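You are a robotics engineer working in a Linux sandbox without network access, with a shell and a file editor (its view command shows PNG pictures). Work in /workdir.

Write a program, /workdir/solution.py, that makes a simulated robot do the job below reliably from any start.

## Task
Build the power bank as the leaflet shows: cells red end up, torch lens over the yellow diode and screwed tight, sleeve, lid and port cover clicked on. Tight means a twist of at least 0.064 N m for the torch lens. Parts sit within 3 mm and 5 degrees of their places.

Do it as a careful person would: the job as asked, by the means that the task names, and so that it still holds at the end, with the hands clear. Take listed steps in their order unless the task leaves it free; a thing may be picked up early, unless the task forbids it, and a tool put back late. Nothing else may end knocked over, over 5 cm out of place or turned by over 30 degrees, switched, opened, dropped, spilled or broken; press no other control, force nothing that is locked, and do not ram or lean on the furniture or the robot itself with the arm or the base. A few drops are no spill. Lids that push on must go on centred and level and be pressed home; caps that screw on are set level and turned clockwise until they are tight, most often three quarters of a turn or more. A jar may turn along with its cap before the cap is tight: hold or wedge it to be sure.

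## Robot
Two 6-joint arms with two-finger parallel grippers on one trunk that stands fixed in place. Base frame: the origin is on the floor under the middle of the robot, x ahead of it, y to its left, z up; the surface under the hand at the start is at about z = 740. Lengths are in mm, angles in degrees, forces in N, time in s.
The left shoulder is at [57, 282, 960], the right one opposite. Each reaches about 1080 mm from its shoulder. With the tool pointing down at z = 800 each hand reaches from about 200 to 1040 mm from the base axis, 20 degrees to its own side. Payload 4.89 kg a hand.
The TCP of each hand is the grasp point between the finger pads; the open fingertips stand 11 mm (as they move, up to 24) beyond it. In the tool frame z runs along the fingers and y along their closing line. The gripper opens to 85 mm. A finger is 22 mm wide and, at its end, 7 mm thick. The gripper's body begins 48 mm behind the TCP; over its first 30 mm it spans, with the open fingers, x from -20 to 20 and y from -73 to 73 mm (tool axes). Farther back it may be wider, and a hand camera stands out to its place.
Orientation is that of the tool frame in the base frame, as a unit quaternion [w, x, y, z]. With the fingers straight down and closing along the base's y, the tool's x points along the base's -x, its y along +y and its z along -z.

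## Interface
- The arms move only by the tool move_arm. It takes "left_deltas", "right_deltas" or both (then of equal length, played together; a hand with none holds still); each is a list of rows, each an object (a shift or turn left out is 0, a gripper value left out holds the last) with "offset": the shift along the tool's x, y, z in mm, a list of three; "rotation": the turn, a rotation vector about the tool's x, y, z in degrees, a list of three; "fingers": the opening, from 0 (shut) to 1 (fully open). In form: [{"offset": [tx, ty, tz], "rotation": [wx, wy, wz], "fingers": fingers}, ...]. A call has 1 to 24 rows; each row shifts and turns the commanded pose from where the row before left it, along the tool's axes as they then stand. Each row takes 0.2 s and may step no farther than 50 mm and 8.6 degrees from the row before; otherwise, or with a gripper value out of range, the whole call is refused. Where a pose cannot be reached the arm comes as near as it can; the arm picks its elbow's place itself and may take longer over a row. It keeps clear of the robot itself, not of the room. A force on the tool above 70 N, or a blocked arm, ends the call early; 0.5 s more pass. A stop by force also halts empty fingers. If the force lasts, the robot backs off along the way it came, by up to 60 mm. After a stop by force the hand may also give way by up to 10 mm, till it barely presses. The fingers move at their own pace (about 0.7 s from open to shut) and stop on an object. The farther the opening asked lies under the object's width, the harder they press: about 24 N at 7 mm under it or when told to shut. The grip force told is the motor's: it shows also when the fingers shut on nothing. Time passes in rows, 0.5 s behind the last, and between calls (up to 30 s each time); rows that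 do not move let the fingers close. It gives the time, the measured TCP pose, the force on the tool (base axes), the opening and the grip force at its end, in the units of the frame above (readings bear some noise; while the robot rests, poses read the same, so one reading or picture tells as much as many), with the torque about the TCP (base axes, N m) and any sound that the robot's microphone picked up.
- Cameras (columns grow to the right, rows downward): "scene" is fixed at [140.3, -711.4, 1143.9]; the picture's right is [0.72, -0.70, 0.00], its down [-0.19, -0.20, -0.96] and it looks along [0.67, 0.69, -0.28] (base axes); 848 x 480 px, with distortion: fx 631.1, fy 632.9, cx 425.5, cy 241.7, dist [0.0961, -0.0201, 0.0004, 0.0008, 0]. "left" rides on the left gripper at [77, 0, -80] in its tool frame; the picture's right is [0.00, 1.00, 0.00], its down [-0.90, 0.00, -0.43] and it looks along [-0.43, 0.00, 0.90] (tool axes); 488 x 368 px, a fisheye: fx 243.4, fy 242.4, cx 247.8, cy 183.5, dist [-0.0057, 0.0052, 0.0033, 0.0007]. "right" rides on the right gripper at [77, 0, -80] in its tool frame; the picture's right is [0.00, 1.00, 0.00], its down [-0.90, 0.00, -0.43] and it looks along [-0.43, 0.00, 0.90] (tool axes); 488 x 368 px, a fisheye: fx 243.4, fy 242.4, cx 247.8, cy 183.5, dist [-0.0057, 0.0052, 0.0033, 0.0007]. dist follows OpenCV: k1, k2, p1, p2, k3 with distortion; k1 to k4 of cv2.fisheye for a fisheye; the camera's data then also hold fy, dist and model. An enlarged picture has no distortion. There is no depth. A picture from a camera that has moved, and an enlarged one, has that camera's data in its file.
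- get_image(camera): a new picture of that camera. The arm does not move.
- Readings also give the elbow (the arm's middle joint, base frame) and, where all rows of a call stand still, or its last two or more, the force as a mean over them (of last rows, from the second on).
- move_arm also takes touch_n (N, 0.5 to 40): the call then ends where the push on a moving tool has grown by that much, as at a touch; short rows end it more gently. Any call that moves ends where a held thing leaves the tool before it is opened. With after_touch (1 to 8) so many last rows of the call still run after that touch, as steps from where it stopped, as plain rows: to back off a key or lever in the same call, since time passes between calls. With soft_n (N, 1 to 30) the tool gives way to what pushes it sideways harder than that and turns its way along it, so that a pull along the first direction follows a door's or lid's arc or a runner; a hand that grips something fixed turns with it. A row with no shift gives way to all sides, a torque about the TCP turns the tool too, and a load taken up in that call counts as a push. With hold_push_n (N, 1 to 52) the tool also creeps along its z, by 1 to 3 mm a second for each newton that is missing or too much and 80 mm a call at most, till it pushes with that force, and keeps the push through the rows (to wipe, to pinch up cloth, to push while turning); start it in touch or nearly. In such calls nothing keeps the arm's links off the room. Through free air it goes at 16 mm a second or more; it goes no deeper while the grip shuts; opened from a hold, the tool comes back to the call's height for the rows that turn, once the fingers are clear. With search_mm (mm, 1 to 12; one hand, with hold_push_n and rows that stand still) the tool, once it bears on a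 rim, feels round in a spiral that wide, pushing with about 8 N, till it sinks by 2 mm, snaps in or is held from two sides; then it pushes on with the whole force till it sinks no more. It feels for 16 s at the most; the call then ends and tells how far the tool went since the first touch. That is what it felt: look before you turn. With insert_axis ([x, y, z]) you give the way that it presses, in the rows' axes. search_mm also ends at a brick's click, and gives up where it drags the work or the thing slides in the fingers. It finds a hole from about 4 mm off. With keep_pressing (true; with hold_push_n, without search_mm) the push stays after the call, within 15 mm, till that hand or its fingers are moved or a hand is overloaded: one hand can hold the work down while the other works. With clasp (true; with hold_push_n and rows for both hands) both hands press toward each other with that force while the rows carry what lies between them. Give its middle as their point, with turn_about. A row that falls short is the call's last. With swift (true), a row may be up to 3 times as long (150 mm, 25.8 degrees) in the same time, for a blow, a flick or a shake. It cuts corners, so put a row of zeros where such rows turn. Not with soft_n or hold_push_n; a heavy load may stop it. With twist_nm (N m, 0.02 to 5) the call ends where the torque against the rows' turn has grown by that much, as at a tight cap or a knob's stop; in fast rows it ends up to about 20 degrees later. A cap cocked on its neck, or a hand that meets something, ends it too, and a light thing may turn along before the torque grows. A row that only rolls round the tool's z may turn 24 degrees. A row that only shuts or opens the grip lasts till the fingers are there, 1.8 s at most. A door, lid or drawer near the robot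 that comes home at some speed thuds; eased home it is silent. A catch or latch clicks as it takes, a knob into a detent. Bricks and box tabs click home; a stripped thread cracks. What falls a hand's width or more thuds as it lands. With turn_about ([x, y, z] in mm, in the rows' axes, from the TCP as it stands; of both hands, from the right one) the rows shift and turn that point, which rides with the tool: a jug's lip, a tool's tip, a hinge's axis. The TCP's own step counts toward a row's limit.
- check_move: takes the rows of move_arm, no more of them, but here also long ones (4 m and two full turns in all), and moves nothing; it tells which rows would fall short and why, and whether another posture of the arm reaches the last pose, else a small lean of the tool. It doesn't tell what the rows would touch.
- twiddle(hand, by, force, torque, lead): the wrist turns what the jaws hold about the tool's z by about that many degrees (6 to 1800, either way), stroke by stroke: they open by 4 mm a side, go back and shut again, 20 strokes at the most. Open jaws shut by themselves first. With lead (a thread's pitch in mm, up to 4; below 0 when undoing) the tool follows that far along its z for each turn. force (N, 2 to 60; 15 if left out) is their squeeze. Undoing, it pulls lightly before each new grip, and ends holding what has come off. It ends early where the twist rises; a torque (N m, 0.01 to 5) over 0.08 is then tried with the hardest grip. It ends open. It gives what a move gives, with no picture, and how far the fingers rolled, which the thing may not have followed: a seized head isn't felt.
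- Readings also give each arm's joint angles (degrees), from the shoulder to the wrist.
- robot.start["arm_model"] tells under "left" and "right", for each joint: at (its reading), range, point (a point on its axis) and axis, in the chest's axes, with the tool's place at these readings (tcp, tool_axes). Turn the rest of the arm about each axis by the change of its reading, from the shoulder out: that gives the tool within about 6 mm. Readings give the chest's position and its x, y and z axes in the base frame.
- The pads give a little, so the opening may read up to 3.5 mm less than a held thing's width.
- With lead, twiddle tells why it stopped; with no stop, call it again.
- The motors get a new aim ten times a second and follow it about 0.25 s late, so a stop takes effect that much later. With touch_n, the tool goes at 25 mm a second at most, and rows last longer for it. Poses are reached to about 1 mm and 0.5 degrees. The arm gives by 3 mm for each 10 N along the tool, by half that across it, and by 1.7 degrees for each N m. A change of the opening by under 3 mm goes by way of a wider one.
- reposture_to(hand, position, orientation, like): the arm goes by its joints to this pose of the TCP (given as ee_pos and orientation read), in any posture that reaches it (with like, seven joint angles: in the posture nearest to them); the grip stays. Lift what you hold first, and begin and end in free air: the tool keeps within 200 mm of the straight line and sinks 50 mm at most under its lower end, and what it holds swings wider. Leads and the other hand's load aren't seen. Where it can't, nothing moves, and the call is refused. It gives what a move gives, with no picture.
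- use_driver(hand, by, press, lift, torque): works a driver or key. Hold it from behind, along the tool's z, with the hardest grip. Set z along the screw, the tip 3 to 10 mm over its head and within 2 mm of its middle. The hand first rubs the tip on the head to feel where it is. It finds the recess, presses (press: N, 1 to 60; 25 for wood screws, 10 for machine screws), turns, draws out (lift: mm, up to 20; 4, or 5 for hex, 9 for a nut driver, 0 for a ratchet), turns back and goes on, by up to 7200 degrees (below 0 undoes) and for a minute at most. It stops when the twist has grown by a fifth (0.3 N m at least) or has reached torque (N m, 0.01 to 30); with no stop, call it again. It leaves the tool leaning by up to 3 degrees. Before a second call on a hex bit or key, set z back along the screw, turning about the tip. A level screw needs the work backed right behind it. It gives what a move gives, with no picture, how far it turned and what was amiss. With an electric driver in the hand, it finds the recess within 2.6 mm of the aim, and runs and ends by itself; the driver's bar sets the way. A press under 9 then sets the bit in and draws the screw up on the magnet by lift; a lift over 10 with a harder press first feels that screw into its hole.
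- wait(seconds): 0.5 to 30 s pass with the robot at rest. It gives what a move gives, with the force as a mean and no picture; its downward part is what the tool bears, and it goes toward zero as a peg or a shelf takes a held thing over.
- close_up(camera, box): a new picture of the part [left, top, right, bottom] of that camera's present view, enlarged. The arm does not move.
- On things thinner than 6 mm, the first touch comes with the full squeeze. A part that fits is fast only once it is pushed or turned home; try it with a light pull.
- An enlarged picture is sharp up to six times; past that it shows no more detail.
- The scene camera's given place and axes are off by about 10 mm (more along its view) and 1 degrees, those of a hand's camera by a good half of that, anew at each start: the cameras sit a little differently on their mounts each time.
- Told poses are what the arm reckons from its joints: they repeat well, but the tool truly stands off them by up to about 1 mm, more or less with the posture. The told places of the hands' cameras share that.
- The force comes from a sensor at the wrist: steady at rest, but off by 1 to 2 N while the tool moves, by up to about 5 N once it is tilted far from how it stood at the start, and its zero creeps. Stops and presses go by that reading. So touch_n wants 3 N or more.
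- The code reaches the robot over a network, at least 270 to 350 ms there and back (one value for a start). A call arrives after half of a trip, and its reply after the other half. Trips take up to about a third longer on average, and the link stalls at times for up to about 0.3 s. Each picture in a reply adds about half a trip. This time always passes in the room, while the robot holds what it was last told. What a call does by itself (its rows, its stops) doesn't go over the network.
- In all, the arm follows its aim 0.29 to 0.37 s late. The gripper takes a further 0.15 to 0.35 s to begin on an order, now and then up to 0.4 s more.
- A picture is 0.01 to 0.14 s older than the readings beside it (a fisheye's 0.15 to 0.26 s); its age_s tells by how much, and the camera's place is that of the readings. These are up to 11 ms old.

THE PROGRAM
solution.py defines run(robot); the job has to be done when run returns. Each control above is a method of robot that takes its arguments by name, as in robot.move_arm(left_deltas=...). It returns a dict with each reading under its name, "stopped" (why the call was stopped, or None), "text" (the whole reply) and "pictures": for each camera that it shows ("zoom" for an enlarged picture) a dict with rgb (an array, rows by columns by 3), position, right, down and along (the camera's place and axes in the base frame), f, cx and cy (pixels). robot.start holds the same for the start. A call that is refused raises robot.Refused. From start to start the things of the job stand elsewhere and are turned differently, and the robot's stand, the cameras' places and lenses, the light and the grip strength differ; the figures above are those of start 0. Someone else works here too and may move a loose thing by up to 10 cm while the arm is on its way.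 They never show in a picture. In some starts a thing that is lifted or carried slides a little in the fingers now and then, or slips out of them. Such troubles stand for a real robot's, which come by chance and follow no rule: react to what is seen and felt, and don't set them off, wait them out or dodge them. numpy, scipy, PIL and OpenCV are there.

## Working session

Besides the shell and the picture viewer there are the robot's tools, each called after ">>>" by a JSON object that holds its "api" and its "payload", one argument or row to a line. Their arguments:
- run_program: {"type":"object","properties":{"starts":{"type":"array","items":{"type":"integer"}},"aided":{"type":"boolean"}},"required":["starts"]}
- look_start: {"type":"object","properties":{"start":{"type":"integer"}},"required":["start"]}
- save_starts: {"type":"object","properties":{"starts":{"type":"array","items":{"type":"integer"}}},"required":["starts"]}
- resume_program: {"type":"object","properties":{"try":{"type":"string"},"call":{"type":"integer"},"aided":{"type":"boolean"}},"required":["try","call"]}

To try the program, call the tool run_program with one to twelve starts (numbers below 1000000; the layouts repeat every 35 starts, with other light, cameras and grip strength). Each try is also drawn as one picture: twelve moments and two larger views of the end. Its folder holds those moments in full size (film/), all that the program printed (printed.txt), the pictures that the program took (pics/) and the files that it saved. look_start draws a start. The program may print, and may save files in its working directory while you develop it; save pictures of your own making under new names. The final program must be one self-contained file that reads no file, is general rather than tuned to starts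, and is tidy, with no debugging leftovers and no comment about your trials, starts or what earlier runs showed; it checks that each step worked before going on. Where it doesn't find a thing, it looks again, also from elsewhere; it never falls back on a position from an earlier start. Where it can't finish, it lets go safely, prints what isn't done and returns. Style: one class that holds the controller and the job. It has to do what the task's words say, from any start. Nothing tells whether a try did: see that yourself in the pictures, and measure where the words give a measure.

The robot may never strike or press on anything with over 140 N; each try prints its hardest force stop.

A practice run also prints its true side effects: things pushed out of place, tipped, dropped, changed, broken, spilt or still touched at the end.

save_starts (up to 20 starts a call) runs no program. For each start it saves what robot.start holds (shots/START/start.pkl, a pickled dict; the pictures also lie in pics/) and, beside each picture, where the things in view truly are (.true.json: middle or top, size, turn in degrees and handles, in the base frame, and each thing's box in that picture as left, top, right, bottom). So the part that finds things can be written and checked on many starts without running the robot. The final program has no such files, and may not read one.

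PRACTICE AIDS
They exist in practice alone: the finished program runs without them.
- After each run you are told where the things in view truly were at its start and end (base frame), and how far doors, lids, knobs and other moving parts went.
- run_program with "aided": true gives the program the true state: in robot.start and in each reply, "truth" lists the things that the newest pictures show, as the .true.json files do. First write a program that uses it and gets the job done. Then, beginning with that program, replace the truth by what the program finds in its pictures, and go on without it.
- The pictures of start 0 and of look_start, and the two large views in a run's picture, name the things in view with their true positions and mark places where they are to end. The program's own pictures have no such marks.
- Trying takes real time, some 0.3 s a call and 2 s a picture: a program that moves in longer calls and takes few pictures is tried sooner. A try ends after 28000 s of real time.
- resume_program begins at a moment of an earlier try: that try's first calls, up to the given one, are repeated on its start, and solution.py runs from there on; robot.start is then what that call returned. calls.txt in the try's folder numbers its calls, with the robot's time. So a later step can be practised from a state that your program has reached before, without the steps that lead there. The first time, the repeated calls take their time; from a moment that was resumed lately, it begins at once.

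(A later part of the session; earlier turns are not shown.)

```bash
cd /workdir; ls; ls src dev runs | head -80; cat dev/build.sh; cat solution.py; cat src/a_geometry.py src/b_parts.py
```

```text
dev
ef.py
lib0.py
m1.py
m2.py
m3.py
m4.py
m5.py
m6.py
mont.py
pics
runs
shots
solution.py
src
start0
tmp
truthlist.py
dev:
__pycache__
build.sh
core.py
log.sh
ph.py
sh.py
tv.py
wrap.py

runs:
003_start0
004_start0
005_start0
006_start0
007_start0
008_start0
009_start0
010_start0
011_start0
012_start0
013_start0
014_start0
015_start0
016_start0
017_start0
018_start0
019_start0
020_start0
021_start0
022_start0
023_start0
024_start0

src:
a_geometry.py
b_parts.py
c_vision.py
d_robot.py
e_job.py
f_class.py
cd /workdir; cat src/a_geometry.py src/b_parts.py src/c_vision.py src/d_robot.py src/e_job.py src/f_class.py > dev/core.py; python -m py_compile dev/core.py
import sys; sys.path.insert(0,'/workdir/dev')
from wrap import *
def run(robot):
    b,spy=make(robot)
    try:
        b.prepare()
    except Exception: traceback.print_exc(file=sys.stdout)
    print('bench',desc(b.bench),'real s',time.time()-spy.t0,'cpu',time.process_time())
    for a in b.arms: print(a.name,a.mount[:3,3],turn_between(np.eye(4),a.mount))
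    for p in b.parts: print(p.kind.name,desc(p.pose))
    for name,arm in (('lid',b.arms[1]),('minus plate',b.arms[0])):
        for p in b.parts:
            if p.kind.name==name:
                for turn,tilt,ahead in ((0, 0, 25), (45, 15, 38), (80, -12, 15), (20, -25, 5), (-45, 15, 38), (-80, -12, 15), (-20, -25, 5)):
                    b.visit(arm,p.pose[:3,3],210,80,turn,tilt,ahead)
"""Builds the power bank of the leaflet with two arms and their hand cameras.

Lengths are in mm, angles in degrees and forces in N. Poses are 4 x 4 matrices. A part's own
frame lies in the middle of its underside, with x along its long side and z up.
"""
import itertools
from types import SimpleNamespace as Record

import cv2
import numpy as np
from scipy.optimize import least_squares
from scipy.spatial.transform import Rotation

inv = np.linalg.inv
norm = np.linalg.norm

UP = np.array([0.0, 0.0, 1.0])
FINGERS_DOWN = np.diag([-1.0, 1.0, -1.0, 1.0])


# Poses

def frame(position, axes):
    pose = np.eye(4)
    pose[:3, :3], pose[:3, 3] = axes, position
    return pose


def rigid(x=0.0, y=0.0, z=0.0, yaw=0.0, pitch=0.0):
    cy, sy = np.cos(np.radians(yaw)), np.sin(np.radians(yaw))
    cp, sp = np.cos(np.radians(pitch)), np.sin(np.radians(pitch))
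    return np.array([[cy * cp, -sy, cy * sp, x], [sy * cp, cy, sy * sp, y],
                     [-sp, 0, cp, z], [0, 0, 0, 1]])


def nudge(change):
    """The pose of a shift and a rotation vector, given as six numbers."""
    return frame(change[:3], cv2.Rodrigues(np.radians(change[3:6]))[0])


def shifted(pose, shift):
    return frame(pose[:3, 3] + shift, pose[:3, :3])


def carried(pose, points):
    return np.asarray(points) @ pose[:3, :3].T + pose[:3, 3]


def unit(vectors):
    return vectors / (norm(vectors, axis=-1, keepdims=True) + 1e-12)


def turn_between(first, second):
    """The rotation vector from one pose to another, in the first one's axes."""
    return Rotation.from_matrix(first[:3, :3].T @ second[:3, :3]).as_rotvec(degrees=True)


def heading(vector):
    return np.degrees(np.arctan2(vector[1], vector[0]))


def slant(first, second=UP):
    return np.degrees(np.arccos(np.clip(first @ second, -1, 1)))


def wrapped(angle):
    return (angle + 180) % 360 - 180


# Solids: rows of middle (3), axes (9), half sizes (3) and whether it is a cylinder (1)

def block(xs, ys, zs, cylinder=False):
    spans = np.array([xs, ys, zs], float)
    return np.r_[spans.mean(1), np.eye(3).ravel(), abs(spans[:, 1] - spans[:, 0]) / 2, cylinder][None]


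def slab(length, width, low, high, x=0.0, y=0.0, cylinder=False):
    return block((x - length / 2, x + length / 2), (y - width / 2, y + width / 2), (low, high), cylinder)


def post(diameter, low, high, x=0.0, y=0.0):
    return slab(diameter, diameter, low, high, x, y, cylinder=True)


def walls(length, width, low, high, thickness):
    return np.vstack([slab(thickness, width, low, high, x=s * (length - thickness) / 2) for s in (-1, 1)]
                     + [slab(length, thickness, low, high, y=s * (width - thickness) / 2) for s in (-1, 1)])


def posed(pose, solids):
    axes = solids[:, 3:12].reshape(-1, 3) @ pose[:3, :3].T
    return np.c_[carried(pose, solids[:, :3]), axes.reshape(-1, 9), solids[:, 12:]]


def extent(solids, directions):
    """How far each solid reaches from its middle along each of its directions."""
    spans = abs(directions @ solids[:, 3:12].reshape(-1, 3, 3).transpose(0, 2, 1)) * solids[:, None, 12:15]
    across = np.where(solids[:, 15:] > 0, np.hypot(spans[..., 0], spans[..., 1]), spans[..., 0] + spans[..., 1])
    return across + spans[..., 2]


def clearance(movers, obstacles, enough=30.0):
    """A lower bound of the distance between two sets of solids; below zero they overlap."""
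    sizes = [extent(solids, np.eye(3)[None]) for solids in (movers, obstacles)]
    rough = abs(movers[:, None, :3] - obstacles[None, :, :3]) - sizes[0][:, None] - sizes[1][None]
    i, j = np.nonzero(rough.max(2) < enough)
    if not len(i):
        return enough
    first, second = movers[i], obstacles[j]
    a, b = first[:, 3:12].reshape(-1, 3, 3), second[:, 3:12].reshape(-1, 3, 3)
    crossed = unit(np.cross(a[:, :, None], b[:, None]).reshape(-1, 9, 3))
    directions = np.concatenate([a, b, crossed], 1)
    apart = abs((directions * (first[:, None, :3] - second[:, None, :3])).sum(2))
    gaps = apart - extent(first, directions) - extent(second, directions)
    return min(enough, np.where(norm(directions, axis=2) > 0.5, gaps, -np.inf).max(1).min())


def hidden(points, eye, solids):
    """Which of the points the solids hide from the eye."""
    axes = solids[:, 3:12].reshape(-1, 3, 3)
    start = np.einsum("sij,sj->si", axes, eye - solids[:, :3]) / solids[:, 12:15]
    ray = np.einsum("sij,pj->psi", axes, points - eye) / solids[:, 12:15] + 1e-12
    low, high = (-np.sign(ray) - start) / ray, (np.sign(ray) - start) / ray
    enter, leave = np.maximum(low.max(2), 0), np.minimum(high.min(2), 0.995)
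    nearest = -(ray[..., :2] * start[:, :2]).sum(2) / (ray[..., :2] ** 2).sum(2)
    off_axis = norm(start[:, :2] + np.clip(nearest, enter, leave)[..., None] * ray[..., :2], axis=2)
    return ((enter < leave) & ((solids[:, 15] == 0) | (off_axis < 1))).any(1)


# Edges: rows of point (3), tangent (3), the colour that is stronger inside (3), the direction
# from which alone the edge shows (3), the radius of a curved silhouette (1) and its weight (1)

BRIGHT = np.array([1, 1, 1]) / 3
RED = np.array([1.0, -1.0, 0.0])
GREEN = np.array([-1.0, 1.0, 0.0])
BLUE = np.array([-1.0, 0.0, 1.0])
WHITE = np.array([0.0, 0.0, 1.0])
WARM = np.array([1.0, 0.0, 0.0])
NEAR, FAR = 1, -1


def edges(points, tangents, colour, side=0, radius=0.0, weight=1.0):
    tangents = np.broadcast_to(unit(np.asarray(tangents, float)), points.shape)
    column = np.ones((len(points), 1))
    return np.c_[points, tangents, column * colour, side * np.cross(tangents, UP), column * radius, column * weight]


def line(start, end, colour, spacing=4.0, **style):
    way = np.subtract(end, start)
    count = max(2, round(norm(way) / spacing))
    return edges(start + (np.arange(count)[:, None] + 0.5) / count * way, way, colour, **style)


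def ring(radius, z, colour, x=0.0, y=0.0, count=12, **style):
    angles = (np.arange(count) + 0.5) * 2 * np.pi / count
    cos, sin = np.cos(angles), np.sin(angles)
    return edges(np.c_[x + radius * cos, y + radius * sin, z + 0 * cos], np.c_[-sin, cos, 0 * cos], colour, **style)


def border(length, width, z, colour, corner=4.0, x=0.0, y=0.0, **style):
    a, b = length / 2, width / 2
    sides = [((corner - a, -b), (a - corner, -b)), ((a, corner - b), (a, b - corner)),
             ((a - corner, b), (corner - a, b)), ((-a, b - corner), (-a, corner - b))]
    return np.vstack([line((x + p[0], y + p[1], z), (x + q[0], y + q[1], z), colour, **style) for p, q in sides])


def outline(length, width, low, high, colour, **style):
    return np.vstack([border(length, width, high, colour, side=FAR, **style),
                      border(length, width, low, colour, side=NEAR, **style)])


def printed_frame(length, width, z, **style):
    return np.vstack([border(length + s, width + s, z, s * BRIGHT, **style) for s in (-1, 1)])


BORES = [(21.4 * i, 10.7 * j) for i in range(-2, 3) for j in (-1, 1)]
PEGS = (-32.1, 32.1)
NECK, PORTS = 38.0, -26.4


def plate_edges(colour):
    pads = np.vstack([ring(5.05, 2.2, -colour, x, y) for x, y in BORES])
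    return np.vstack([outline(107, 42.8, 0, 2, colour), pads[abs(pads[:, 3]) > 0.6]])


def jig_edges():
    blocks = outline(130, 66, 0, 6, RED, corner=2, spacing=2)
    return blocks[(abs(blocks[:, 0]) > 42) & (abs(blocks[:, 1]) > 14)]


def cell_edges():
    sides = [line((0, 0, a), (0, 0, b), GREEN, radius=9, weight=0) for a, b in ((2, 54), (54, 2))]
    return np.vstack([ring(7.7, 65, RED, count=20), ring(4, 65, -RED), *sides,
                      ring(9, 0, GREEN, count=24, side=NEAR, weight=0)])


KINDS = {kind.name: kind for kind in (
    Record(name="jig", height=6, period=180, edges=jig_edges(),
           solids=np.vstack([slab(130, 66, 0, 5), walls(116, 52, 0, 10, 2)])),
    Record(name="minus plate", height=2, period=180, edges=plate_edges(BLUE), solids=slab(107, 42.8, 0, 2)),
    Record(name="deep holder", height=30, period=180, solids=slab(110, 46, 0, 30),
           edges=np.vstack([ring(9.6, 30, -BRIGHT, x, y) for x, y in BORES]
                           + [border(110, 46, 30, -BRIGHT, side=FAR)])),
    Record(name="cell", height=65, period=0, edges=cell_edges(), solids=post(18, 0, 65)),
    Record(name="shallow holder", height=11.5, period=180,
           solids=np.vstack([slab(110, 46, 0, 11.5)] + [post(4, 11.5, 19.5, x) for x in PEGS]),
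           edges=np.vstack([ring(5.2, 11.5, -WHITE, x, y, 8) for x, y in BORES] + [border(110, 46, 11.5, WHITE)])),
    Record(name="plus plate", height=2, period=180, edges=plate_edges(RED), solids=slab(107, 42.8, 0, 2)),
    Record(name="circuit board", height=1.6, period=360, solids=slab(98, 36, 0, 1.6),
           edges=np.vstack([outline(98, 36, 0, 1.6, GREEN, corner=2), ring(5.8, 4.5, WARM, 42.4, count=24, side=FAR),
                            ring(5.8, 1.6, WARM, 42.4, count=24, side=NEAR)])),
    Record(name="sleeve", height=74, period=180, solids=walls(116, 52, 0, 74, 2),
           edges=np.vstack([outline(116, 52, 0, 74, RED, corner=6), border(112, 48, 74, -WARM, corner=5)])),
    Record(name="lid", height=14, period=360, solids=np.vstack([slab(116, 52, 0, 14), post(16, 14, 20, NECK)]),
           edges=np.vstack([border(116, 52, 14, -BRIGHT, corner=6, side=FAR), ring(7.4, 20, BRIGHT, NECK, count=20),
                            printed_frame(28, 35.5, 14, x=PORTS)]
                           + [printed_frame(12.3, 5.4, 14, x=PORTS, y=y, corner=1.5) for y in (-6.6, 6.6)])),
    Record(name="torch lens", height=14, period=0, solids=post(25, 0, 14),
           edges=np.vstack([ring(9.4, 14, 3 * GREEN, count=24), ring(12.2, 13.5, BLUE + BRIGHT / 3, count=24, side=FAR)])),
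    Record(name="port cover", height=3, period=180, solids=np.vstack([slab(34, 26, 0, 3), slab(24, 12, 3, 11)]),
           edges=outline(34, 26, 0, 3, RED, spacing=2)),
)}
```

```bash
cd /workdir; cat src/c_vision.py src/d_robot.py
```

```text
# Matching edge models to pictures

def make_view(picture, mount, blockers):
    """A close-up with the camera's corrected pose and the solids that may block its sight."""
    left, _, right = np.linalg.svd(np.array([picture["right"], picture["down"], picture["along"]]).T)
    camera = frame(picture["position"], left @ right) @ mount
    image = cv2.GaussianBlur(picture["rgb"].astype(np.float32), (0, 0), 0.8)
    return Record(image=image, camera=camera, f=picture["f"], centre=(picture["cx"], picture["cy"]), blockers=blockers)


def pixels(view, points):
    seen = carried(inv(view.camera), points)
    return view.centre + view.f * seen[..., :2] / np.maximum(seen[..., 2:], 1.0)


def framed(view, points):
    spots = pixels(view, points)
    return ((spots > 3) & (spots < np.array(view.image.shape[1::-1]) - 4)).all(-1)


def colours_at(view, points, image=None):
    spots = pixels(view, points).astype(np.float32)
    return cv2.remap(view.image if image is None else image, spots, None, cv2.INTER_LINEAR,
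                     borderMode=cv2.BORDER_REPLICATE)


def facing_edges(view, model, pose):
    """The model's edges as the camera would see them; normals lie across the line of sight."""
    points, tangents = carried(pose, model[:, :3]), model[:, 3:6] @ pose[:3, :3].T
    sight = view.camera[:3, 3] - points
    faces = model[:, 9:12] @ pose[:3, :3].T
    flat = ~faces.any(1) & (model[:, 12] == 0)
    shows = (np.where(flat[:, None], pose[:3, 2], faces) * sight).sum(1) >= 0
    normals = unit(np.cross(tangents, sight))
    points = points + model[:, 12:13] * normals
    return Record(points=points[shows], tangents=tangents[shows], normals=normals[shows], colours=model[shows, 6:9],
                  weights=model[shows, 13], pixel=norm(sight[shows], axis=1) / view.f)


def find_edges(view, model, pose, reach, blockers):
    """How far from each edge of the model, along its normal, the picture shows that edge."""
    seen = facing_edges(view, model, pose)
    seen.visible = framed(view, seen.points) & ~hidden(seen.points + 0.5 * pose[:3, 2], view.camera[:3, 3], blockers)
    reach = np.maximum(reach, 2 * seen.pixel)[:, None]
    offsets = np.linspace(-1, 1, 33) * reach
    track = seen.points[:, None] + offsets[..., None] * seen.normals[:, None]

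    def contrast(direction, beside=0.0):
        step = (seen.pixel[:, None] * direction)[:, None]
        change = colours_at(view, track + beside - step) - colours_at(view, track + beside + step)
        return (change * seen.colours[:, None]).sum(2)

    along = (seen.pixel[:, None] * seen.tangents)[:, None]
    across = (contrast(seen.normals, along) + contrast(seen.normals, -along)) / 2
    peaks = (across[:, 1:-1] >= across[:, :-2]) & (across[:, 1:-1] > across[:, 2:])
    best = 1 + np.argmax(peaks * across[:, 1:-1] * np.exp(-np.linspace(-1, 1, 31) ** 2), 1)
    rows = np.arange(len(best))
    before, peak, after = (across[rows, best + k] for k in (-1, 0, 1))
    between = np.clip((before - after) / np.minimum(before - 2 * peak + after, -1e-6) / 2, -1, 1)
    seen.offsets = offsets[rows, best] + between * reach[:, 0] / 16
    seen.found = (seen.visible & peaks[rows, best - 1] & (peak > 3)
                  & (abs(contrast(seen.tangents)[rows, best]) < 0.7 * peak))
    return seen


def robust_step(slopes, offsets, scale, spread, drift):
    """The change that best removes the offsets, given how far each unknown is expected to drift."""
    change = np.zeros(len(spread))
    noise = 0.15 * np.sqrt(max(len(offsets), 20) / 20)
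    for _ in range(5):
        weights = 1 / (1 + ((offsets - slopes @ change) / scale) ** 2) / noise ** 2
        change = np.linalg.solve(slopes.T * weights @ slopes + np.diag(spread ** -2.0),
                                 slopes.T * weights @ offsets - drift / spread ** 2)
    return change


def edge_slopes(seen, pose):
    """How each found edge moves along its normal as everything shifts and turns about the pose."""
    normals, points = seen.normals[seen.found] @ pose[:3, :3], carried(inv(pose), seen.points[seen.found])
    return np.c_[normals, np.radians(np.cross(points, normals))]


def fit_model(views, model, pose, spread, others, mount_spread=None, reaches=(3, 2, 1.5, 1, 0.7, 0.7)):
    """Refines a pose, and on request the camera's mount; tells the share of edges that agree."""
    spread = np.r_[spread, [1e-4] * 6 if mount_spread is None else mount_spread]
    drift, mount = np.zeros(12), np.eye(4)
    for reach in reaches:
        slopes, offsets, agreeing, visible, facing = [], [], 0, 0, 0
        for view in views:
            view = Record(**{**vars(view), "camera": view.camera @ mount})
            seen = find_edges(view, model, pose, reach, np.vstack([view.blockers, others]))
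            slopes.append(np.c_[edge_slopes(seen, pose), -edge_slopes(seen, view.camera)])
            offsets.append(seen.offsets[seen.found])
            agreeing += seen.weights @ (seen.found & (abs(seen.offsets) < 0.3 + 0.6 * seen.pixel))
            visible += seen.weights @ seen.visible
            facing += seen.weights.sum()
        change = robust_step(np.vstack(slopes), np.concatenate(offsets), reach / 3, spread, drift)
        pose, mount, drift = pose @ nudge(change[:6]), mount @ nudge(change[6:]), drift + change
    return Record(pose=pose, mount=mount, score=agreeing / max(visible, 0.4 * facing, 1), visible=visible / max(facing, 1))


def propose(view, model, height, guess, radius, yaws, count):
    """Poses within a radius of the guess, in its plane, at which the picture resembles the model."""
    model = model[model[:, 13] > 0]
    size = norm(model[:, :2], axis=1).max() + 3
    step = 0.7 if size < 30 else 1.5
    plane = guess @ rigid(z=height)
    half, span = int(size / step) + 1, int(radius / step)
    ticks = np.arange(-half - span, half + span + 1) * step
    ground = carried(plane, np.dstack([*np.meshgrid(ticks, ticks), np.zeros((len(ticks),) * 2)]))
    blur = 0.4 * step * view.f / norm(view.camera[:3, 3] - plane[:3, 3])
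    flat = colours_at(view, ground, cv2.GaussianBlur(view.image, (0, 0), blur))
    inside = framed(view, ground)[..., None] & ~np.zeros(1, bool)
    fields, scores, eye = {}, [], carried(inv(plane), view.camera[:3, 3])
    for yaw in yaws:
        seen = facing_edges(view, model, guess @ rigid(yaw=yaw))
        points, tangents = carried(inv(plane), seen.points), seen.tangents @ plane[:3, :3]
        level = abs(points[:, 2]) < 10
        points = points + (eye - points) * (points[:, 2:] / (points[:, 2:] - eye[2]))
        cells = np.clip(np.round(points[:, :2] / step).astype(int) + half, 0, 2 * half)
        score = np.zeros((2 * span + 1,) * 2, np.float32)
        for colour in map(tuple, np.unique(seen.colours[level], axis=0)):
            if colour not in fields:
                slope = np.dstack(np.gradient(flat @ colour)[::-1]) * inside
                slope /= np.hypot(norm(slope, axis=2, keepdims=True), 3)
                fields[colour] = cv2.GaussianBlur(slope.astype(np.float32), (0, 0), 0.7)
            mine = level & (seen.colours == colour).all(1)
            template = np.zeros((2 * half + 1, 2 * half + 1, 2), np.float32)
            np.add.at(template, (cells[mine, 1], cells[mine, 0]), np.c_[-tangents[mine, 1], tangents[mine, 0]])
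            score += cv2.matchTemplate(fields[colour], template, cv2.TM_CCORR) / level.sum()
        scores.append(score)
    best = np.max(scores, 0)
    rows, columns = np.nonzero((best >= cv2.dilate(best, np.ones((9, 9)))) & (best > 0.2))
    return [guess @ rigid((columns[k] - span) * step, (rows[k] - span) * step,
                          yaw=yaws[np.argmax([score[rows[k], columns[k]] for score in scores])])
            for k in np.argsort(-best[rows, columns])[:count]]


# The hand and the arm

WRIST_TO_TCP, WRIST_LINK, SIDE_OFFSET, FULL_STRETCH = 242.0, 100.0, 134.0, 817.0
PALM = slab(40, 146, -100, -48)
HAND_BODY = np.vstack([PALM, post(76, -150, -88), block((-54, -20), (-20, 20), (-115, -72)),
                       block((38, 101), (-15, 15), (-112, -74)), post(92, -295, -150)])


def finger_length(opening):
    """How far the fingertips stand beyond the TCP."""
    return np.interp(opening, [0, 18, 36, 46, 60, 85], [24.1, 24.4, 23.2, 21.7, 19.1, 11.1])


def finger_solids(opening, closing_to=85.0):
    tip, inner = finger_length(min(opening, closing_to)), min(opening, closing_to) / 2
    sections = ((11, 8, tip - 10, tip), (11, 13, tip - 37, tip - 10), (20, 30, -48, tip - 36))
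    return np.vstack([block((-x, x), (side * inner, side * (opening / 2 + thickness)), (back, front))
                      for side in (-1, 1) for x, thickness, back, front in sections])


def hand_solids(opening, closing_to=85.0):
    return np.vstack([finger_solids(opening, closing_to), HAND_BODY])


def lowest(solids):
    return (solids[:, 2] - extent(solids, UP[None, None])[:, 0]).min()


def posture(arm, pose):
    """The stretch that is left, the turn of the last joint and the wrist's height over the shoulder."""
    wrist = pose[:3, 3] - WRIST_TO_TCP * pose[:3, 2] - arm.base
    azimuth = np.arctan2(wrist[1], wrist[0]) + arm.side * np.arcsin(SIDE_OFFSET / np.hypot(wrist[0], wrist[1]))
    outward = np.array([np.cos(azimuth), np.sin(azimuth), 0])
    link = unit((pose[:3, 2] @ outward) * UP - pose[2, 2] * outward)
    joint = wrist - WRIST_LINK * link
    return Record(slack=FULL_STRETCH - np.hypot(joint @ outward, joint[2]), outward=outward,
                  roll=np.degrees(np.arctan2(-pose[:3, 1] @ link, -pose[:3, 0] @ link)), height=min(wrist[2], joint[2]))


def within_reach(arm, pose, slack=4.0):
    """The pose, drawn towards the shoulder as far as the arm needs."""
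    for _ in range(5):
        joints = posture(arm, pose)
        if joints.slack > slack - 0.1:
            break
        pose = shifted(pose, (joints.slack - slack) * joints.outward)
    return pose


def between(arm, start, end):
    """Poses from start to end that keep the last joint within its range."""
    rolls = np.array([posture(arm, start).roll, posture(arm, end).roll])
    first, last = start @ rigid(yaw=rolls[0]), end @ rigid(yaw=rolls[1])
    shift, turn = end[:3, 3] - start[:3, 3], turn_between(first, last)
    count = 1 + int(max(norm(shift) / 40, (norm(turn) + abs(rolls[1] - rolls[0])) / 8))
    return [shifted(first, t * shift) @ nudge(np.r_[0, 0, 0, t * turn]) @ rigid(yaw=-rolls @ (1 - t, t))
            for t in np.linspace(0, 1, count + 1)]


def column(arm, pose, rise):
    """Poses that lead from above down to a pose, without moving along the fingers' closing line."""
    way = unit(UP - pose[2, 1] * pose[:3, 1])
    return [within_reach(arm, shifted(pose, way * height), 2)
            for height in np.linspace(rise, 0, 2 + int(max(rise, 0) / 25))]


def rows_through(start, poses, step):
    """The rows of move_arm that lead through the poses, and the pose after each row."""
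    rows, reached = [], []
    for end in poses:
        shift, turn = end[:3, 3] - start[:3, 3], turn_between(start, end)
        count = 1 + int(max(norm(shift) / (step + 0.01), norm(turn) / 8.4))
        for k in range(count):
            before, after = (shifted(start, shift * t) @ nudge(np.r_[0, 0, 0, turn * t])
                             for t in (k / count, (k + 1) / count))
            rows.append({"offset": (shift @ before[:3, :3] / count).tolist(), "rotation": (turn / count).tolist()})
            reached.append(after)
        start = end
    return rows, reached
```

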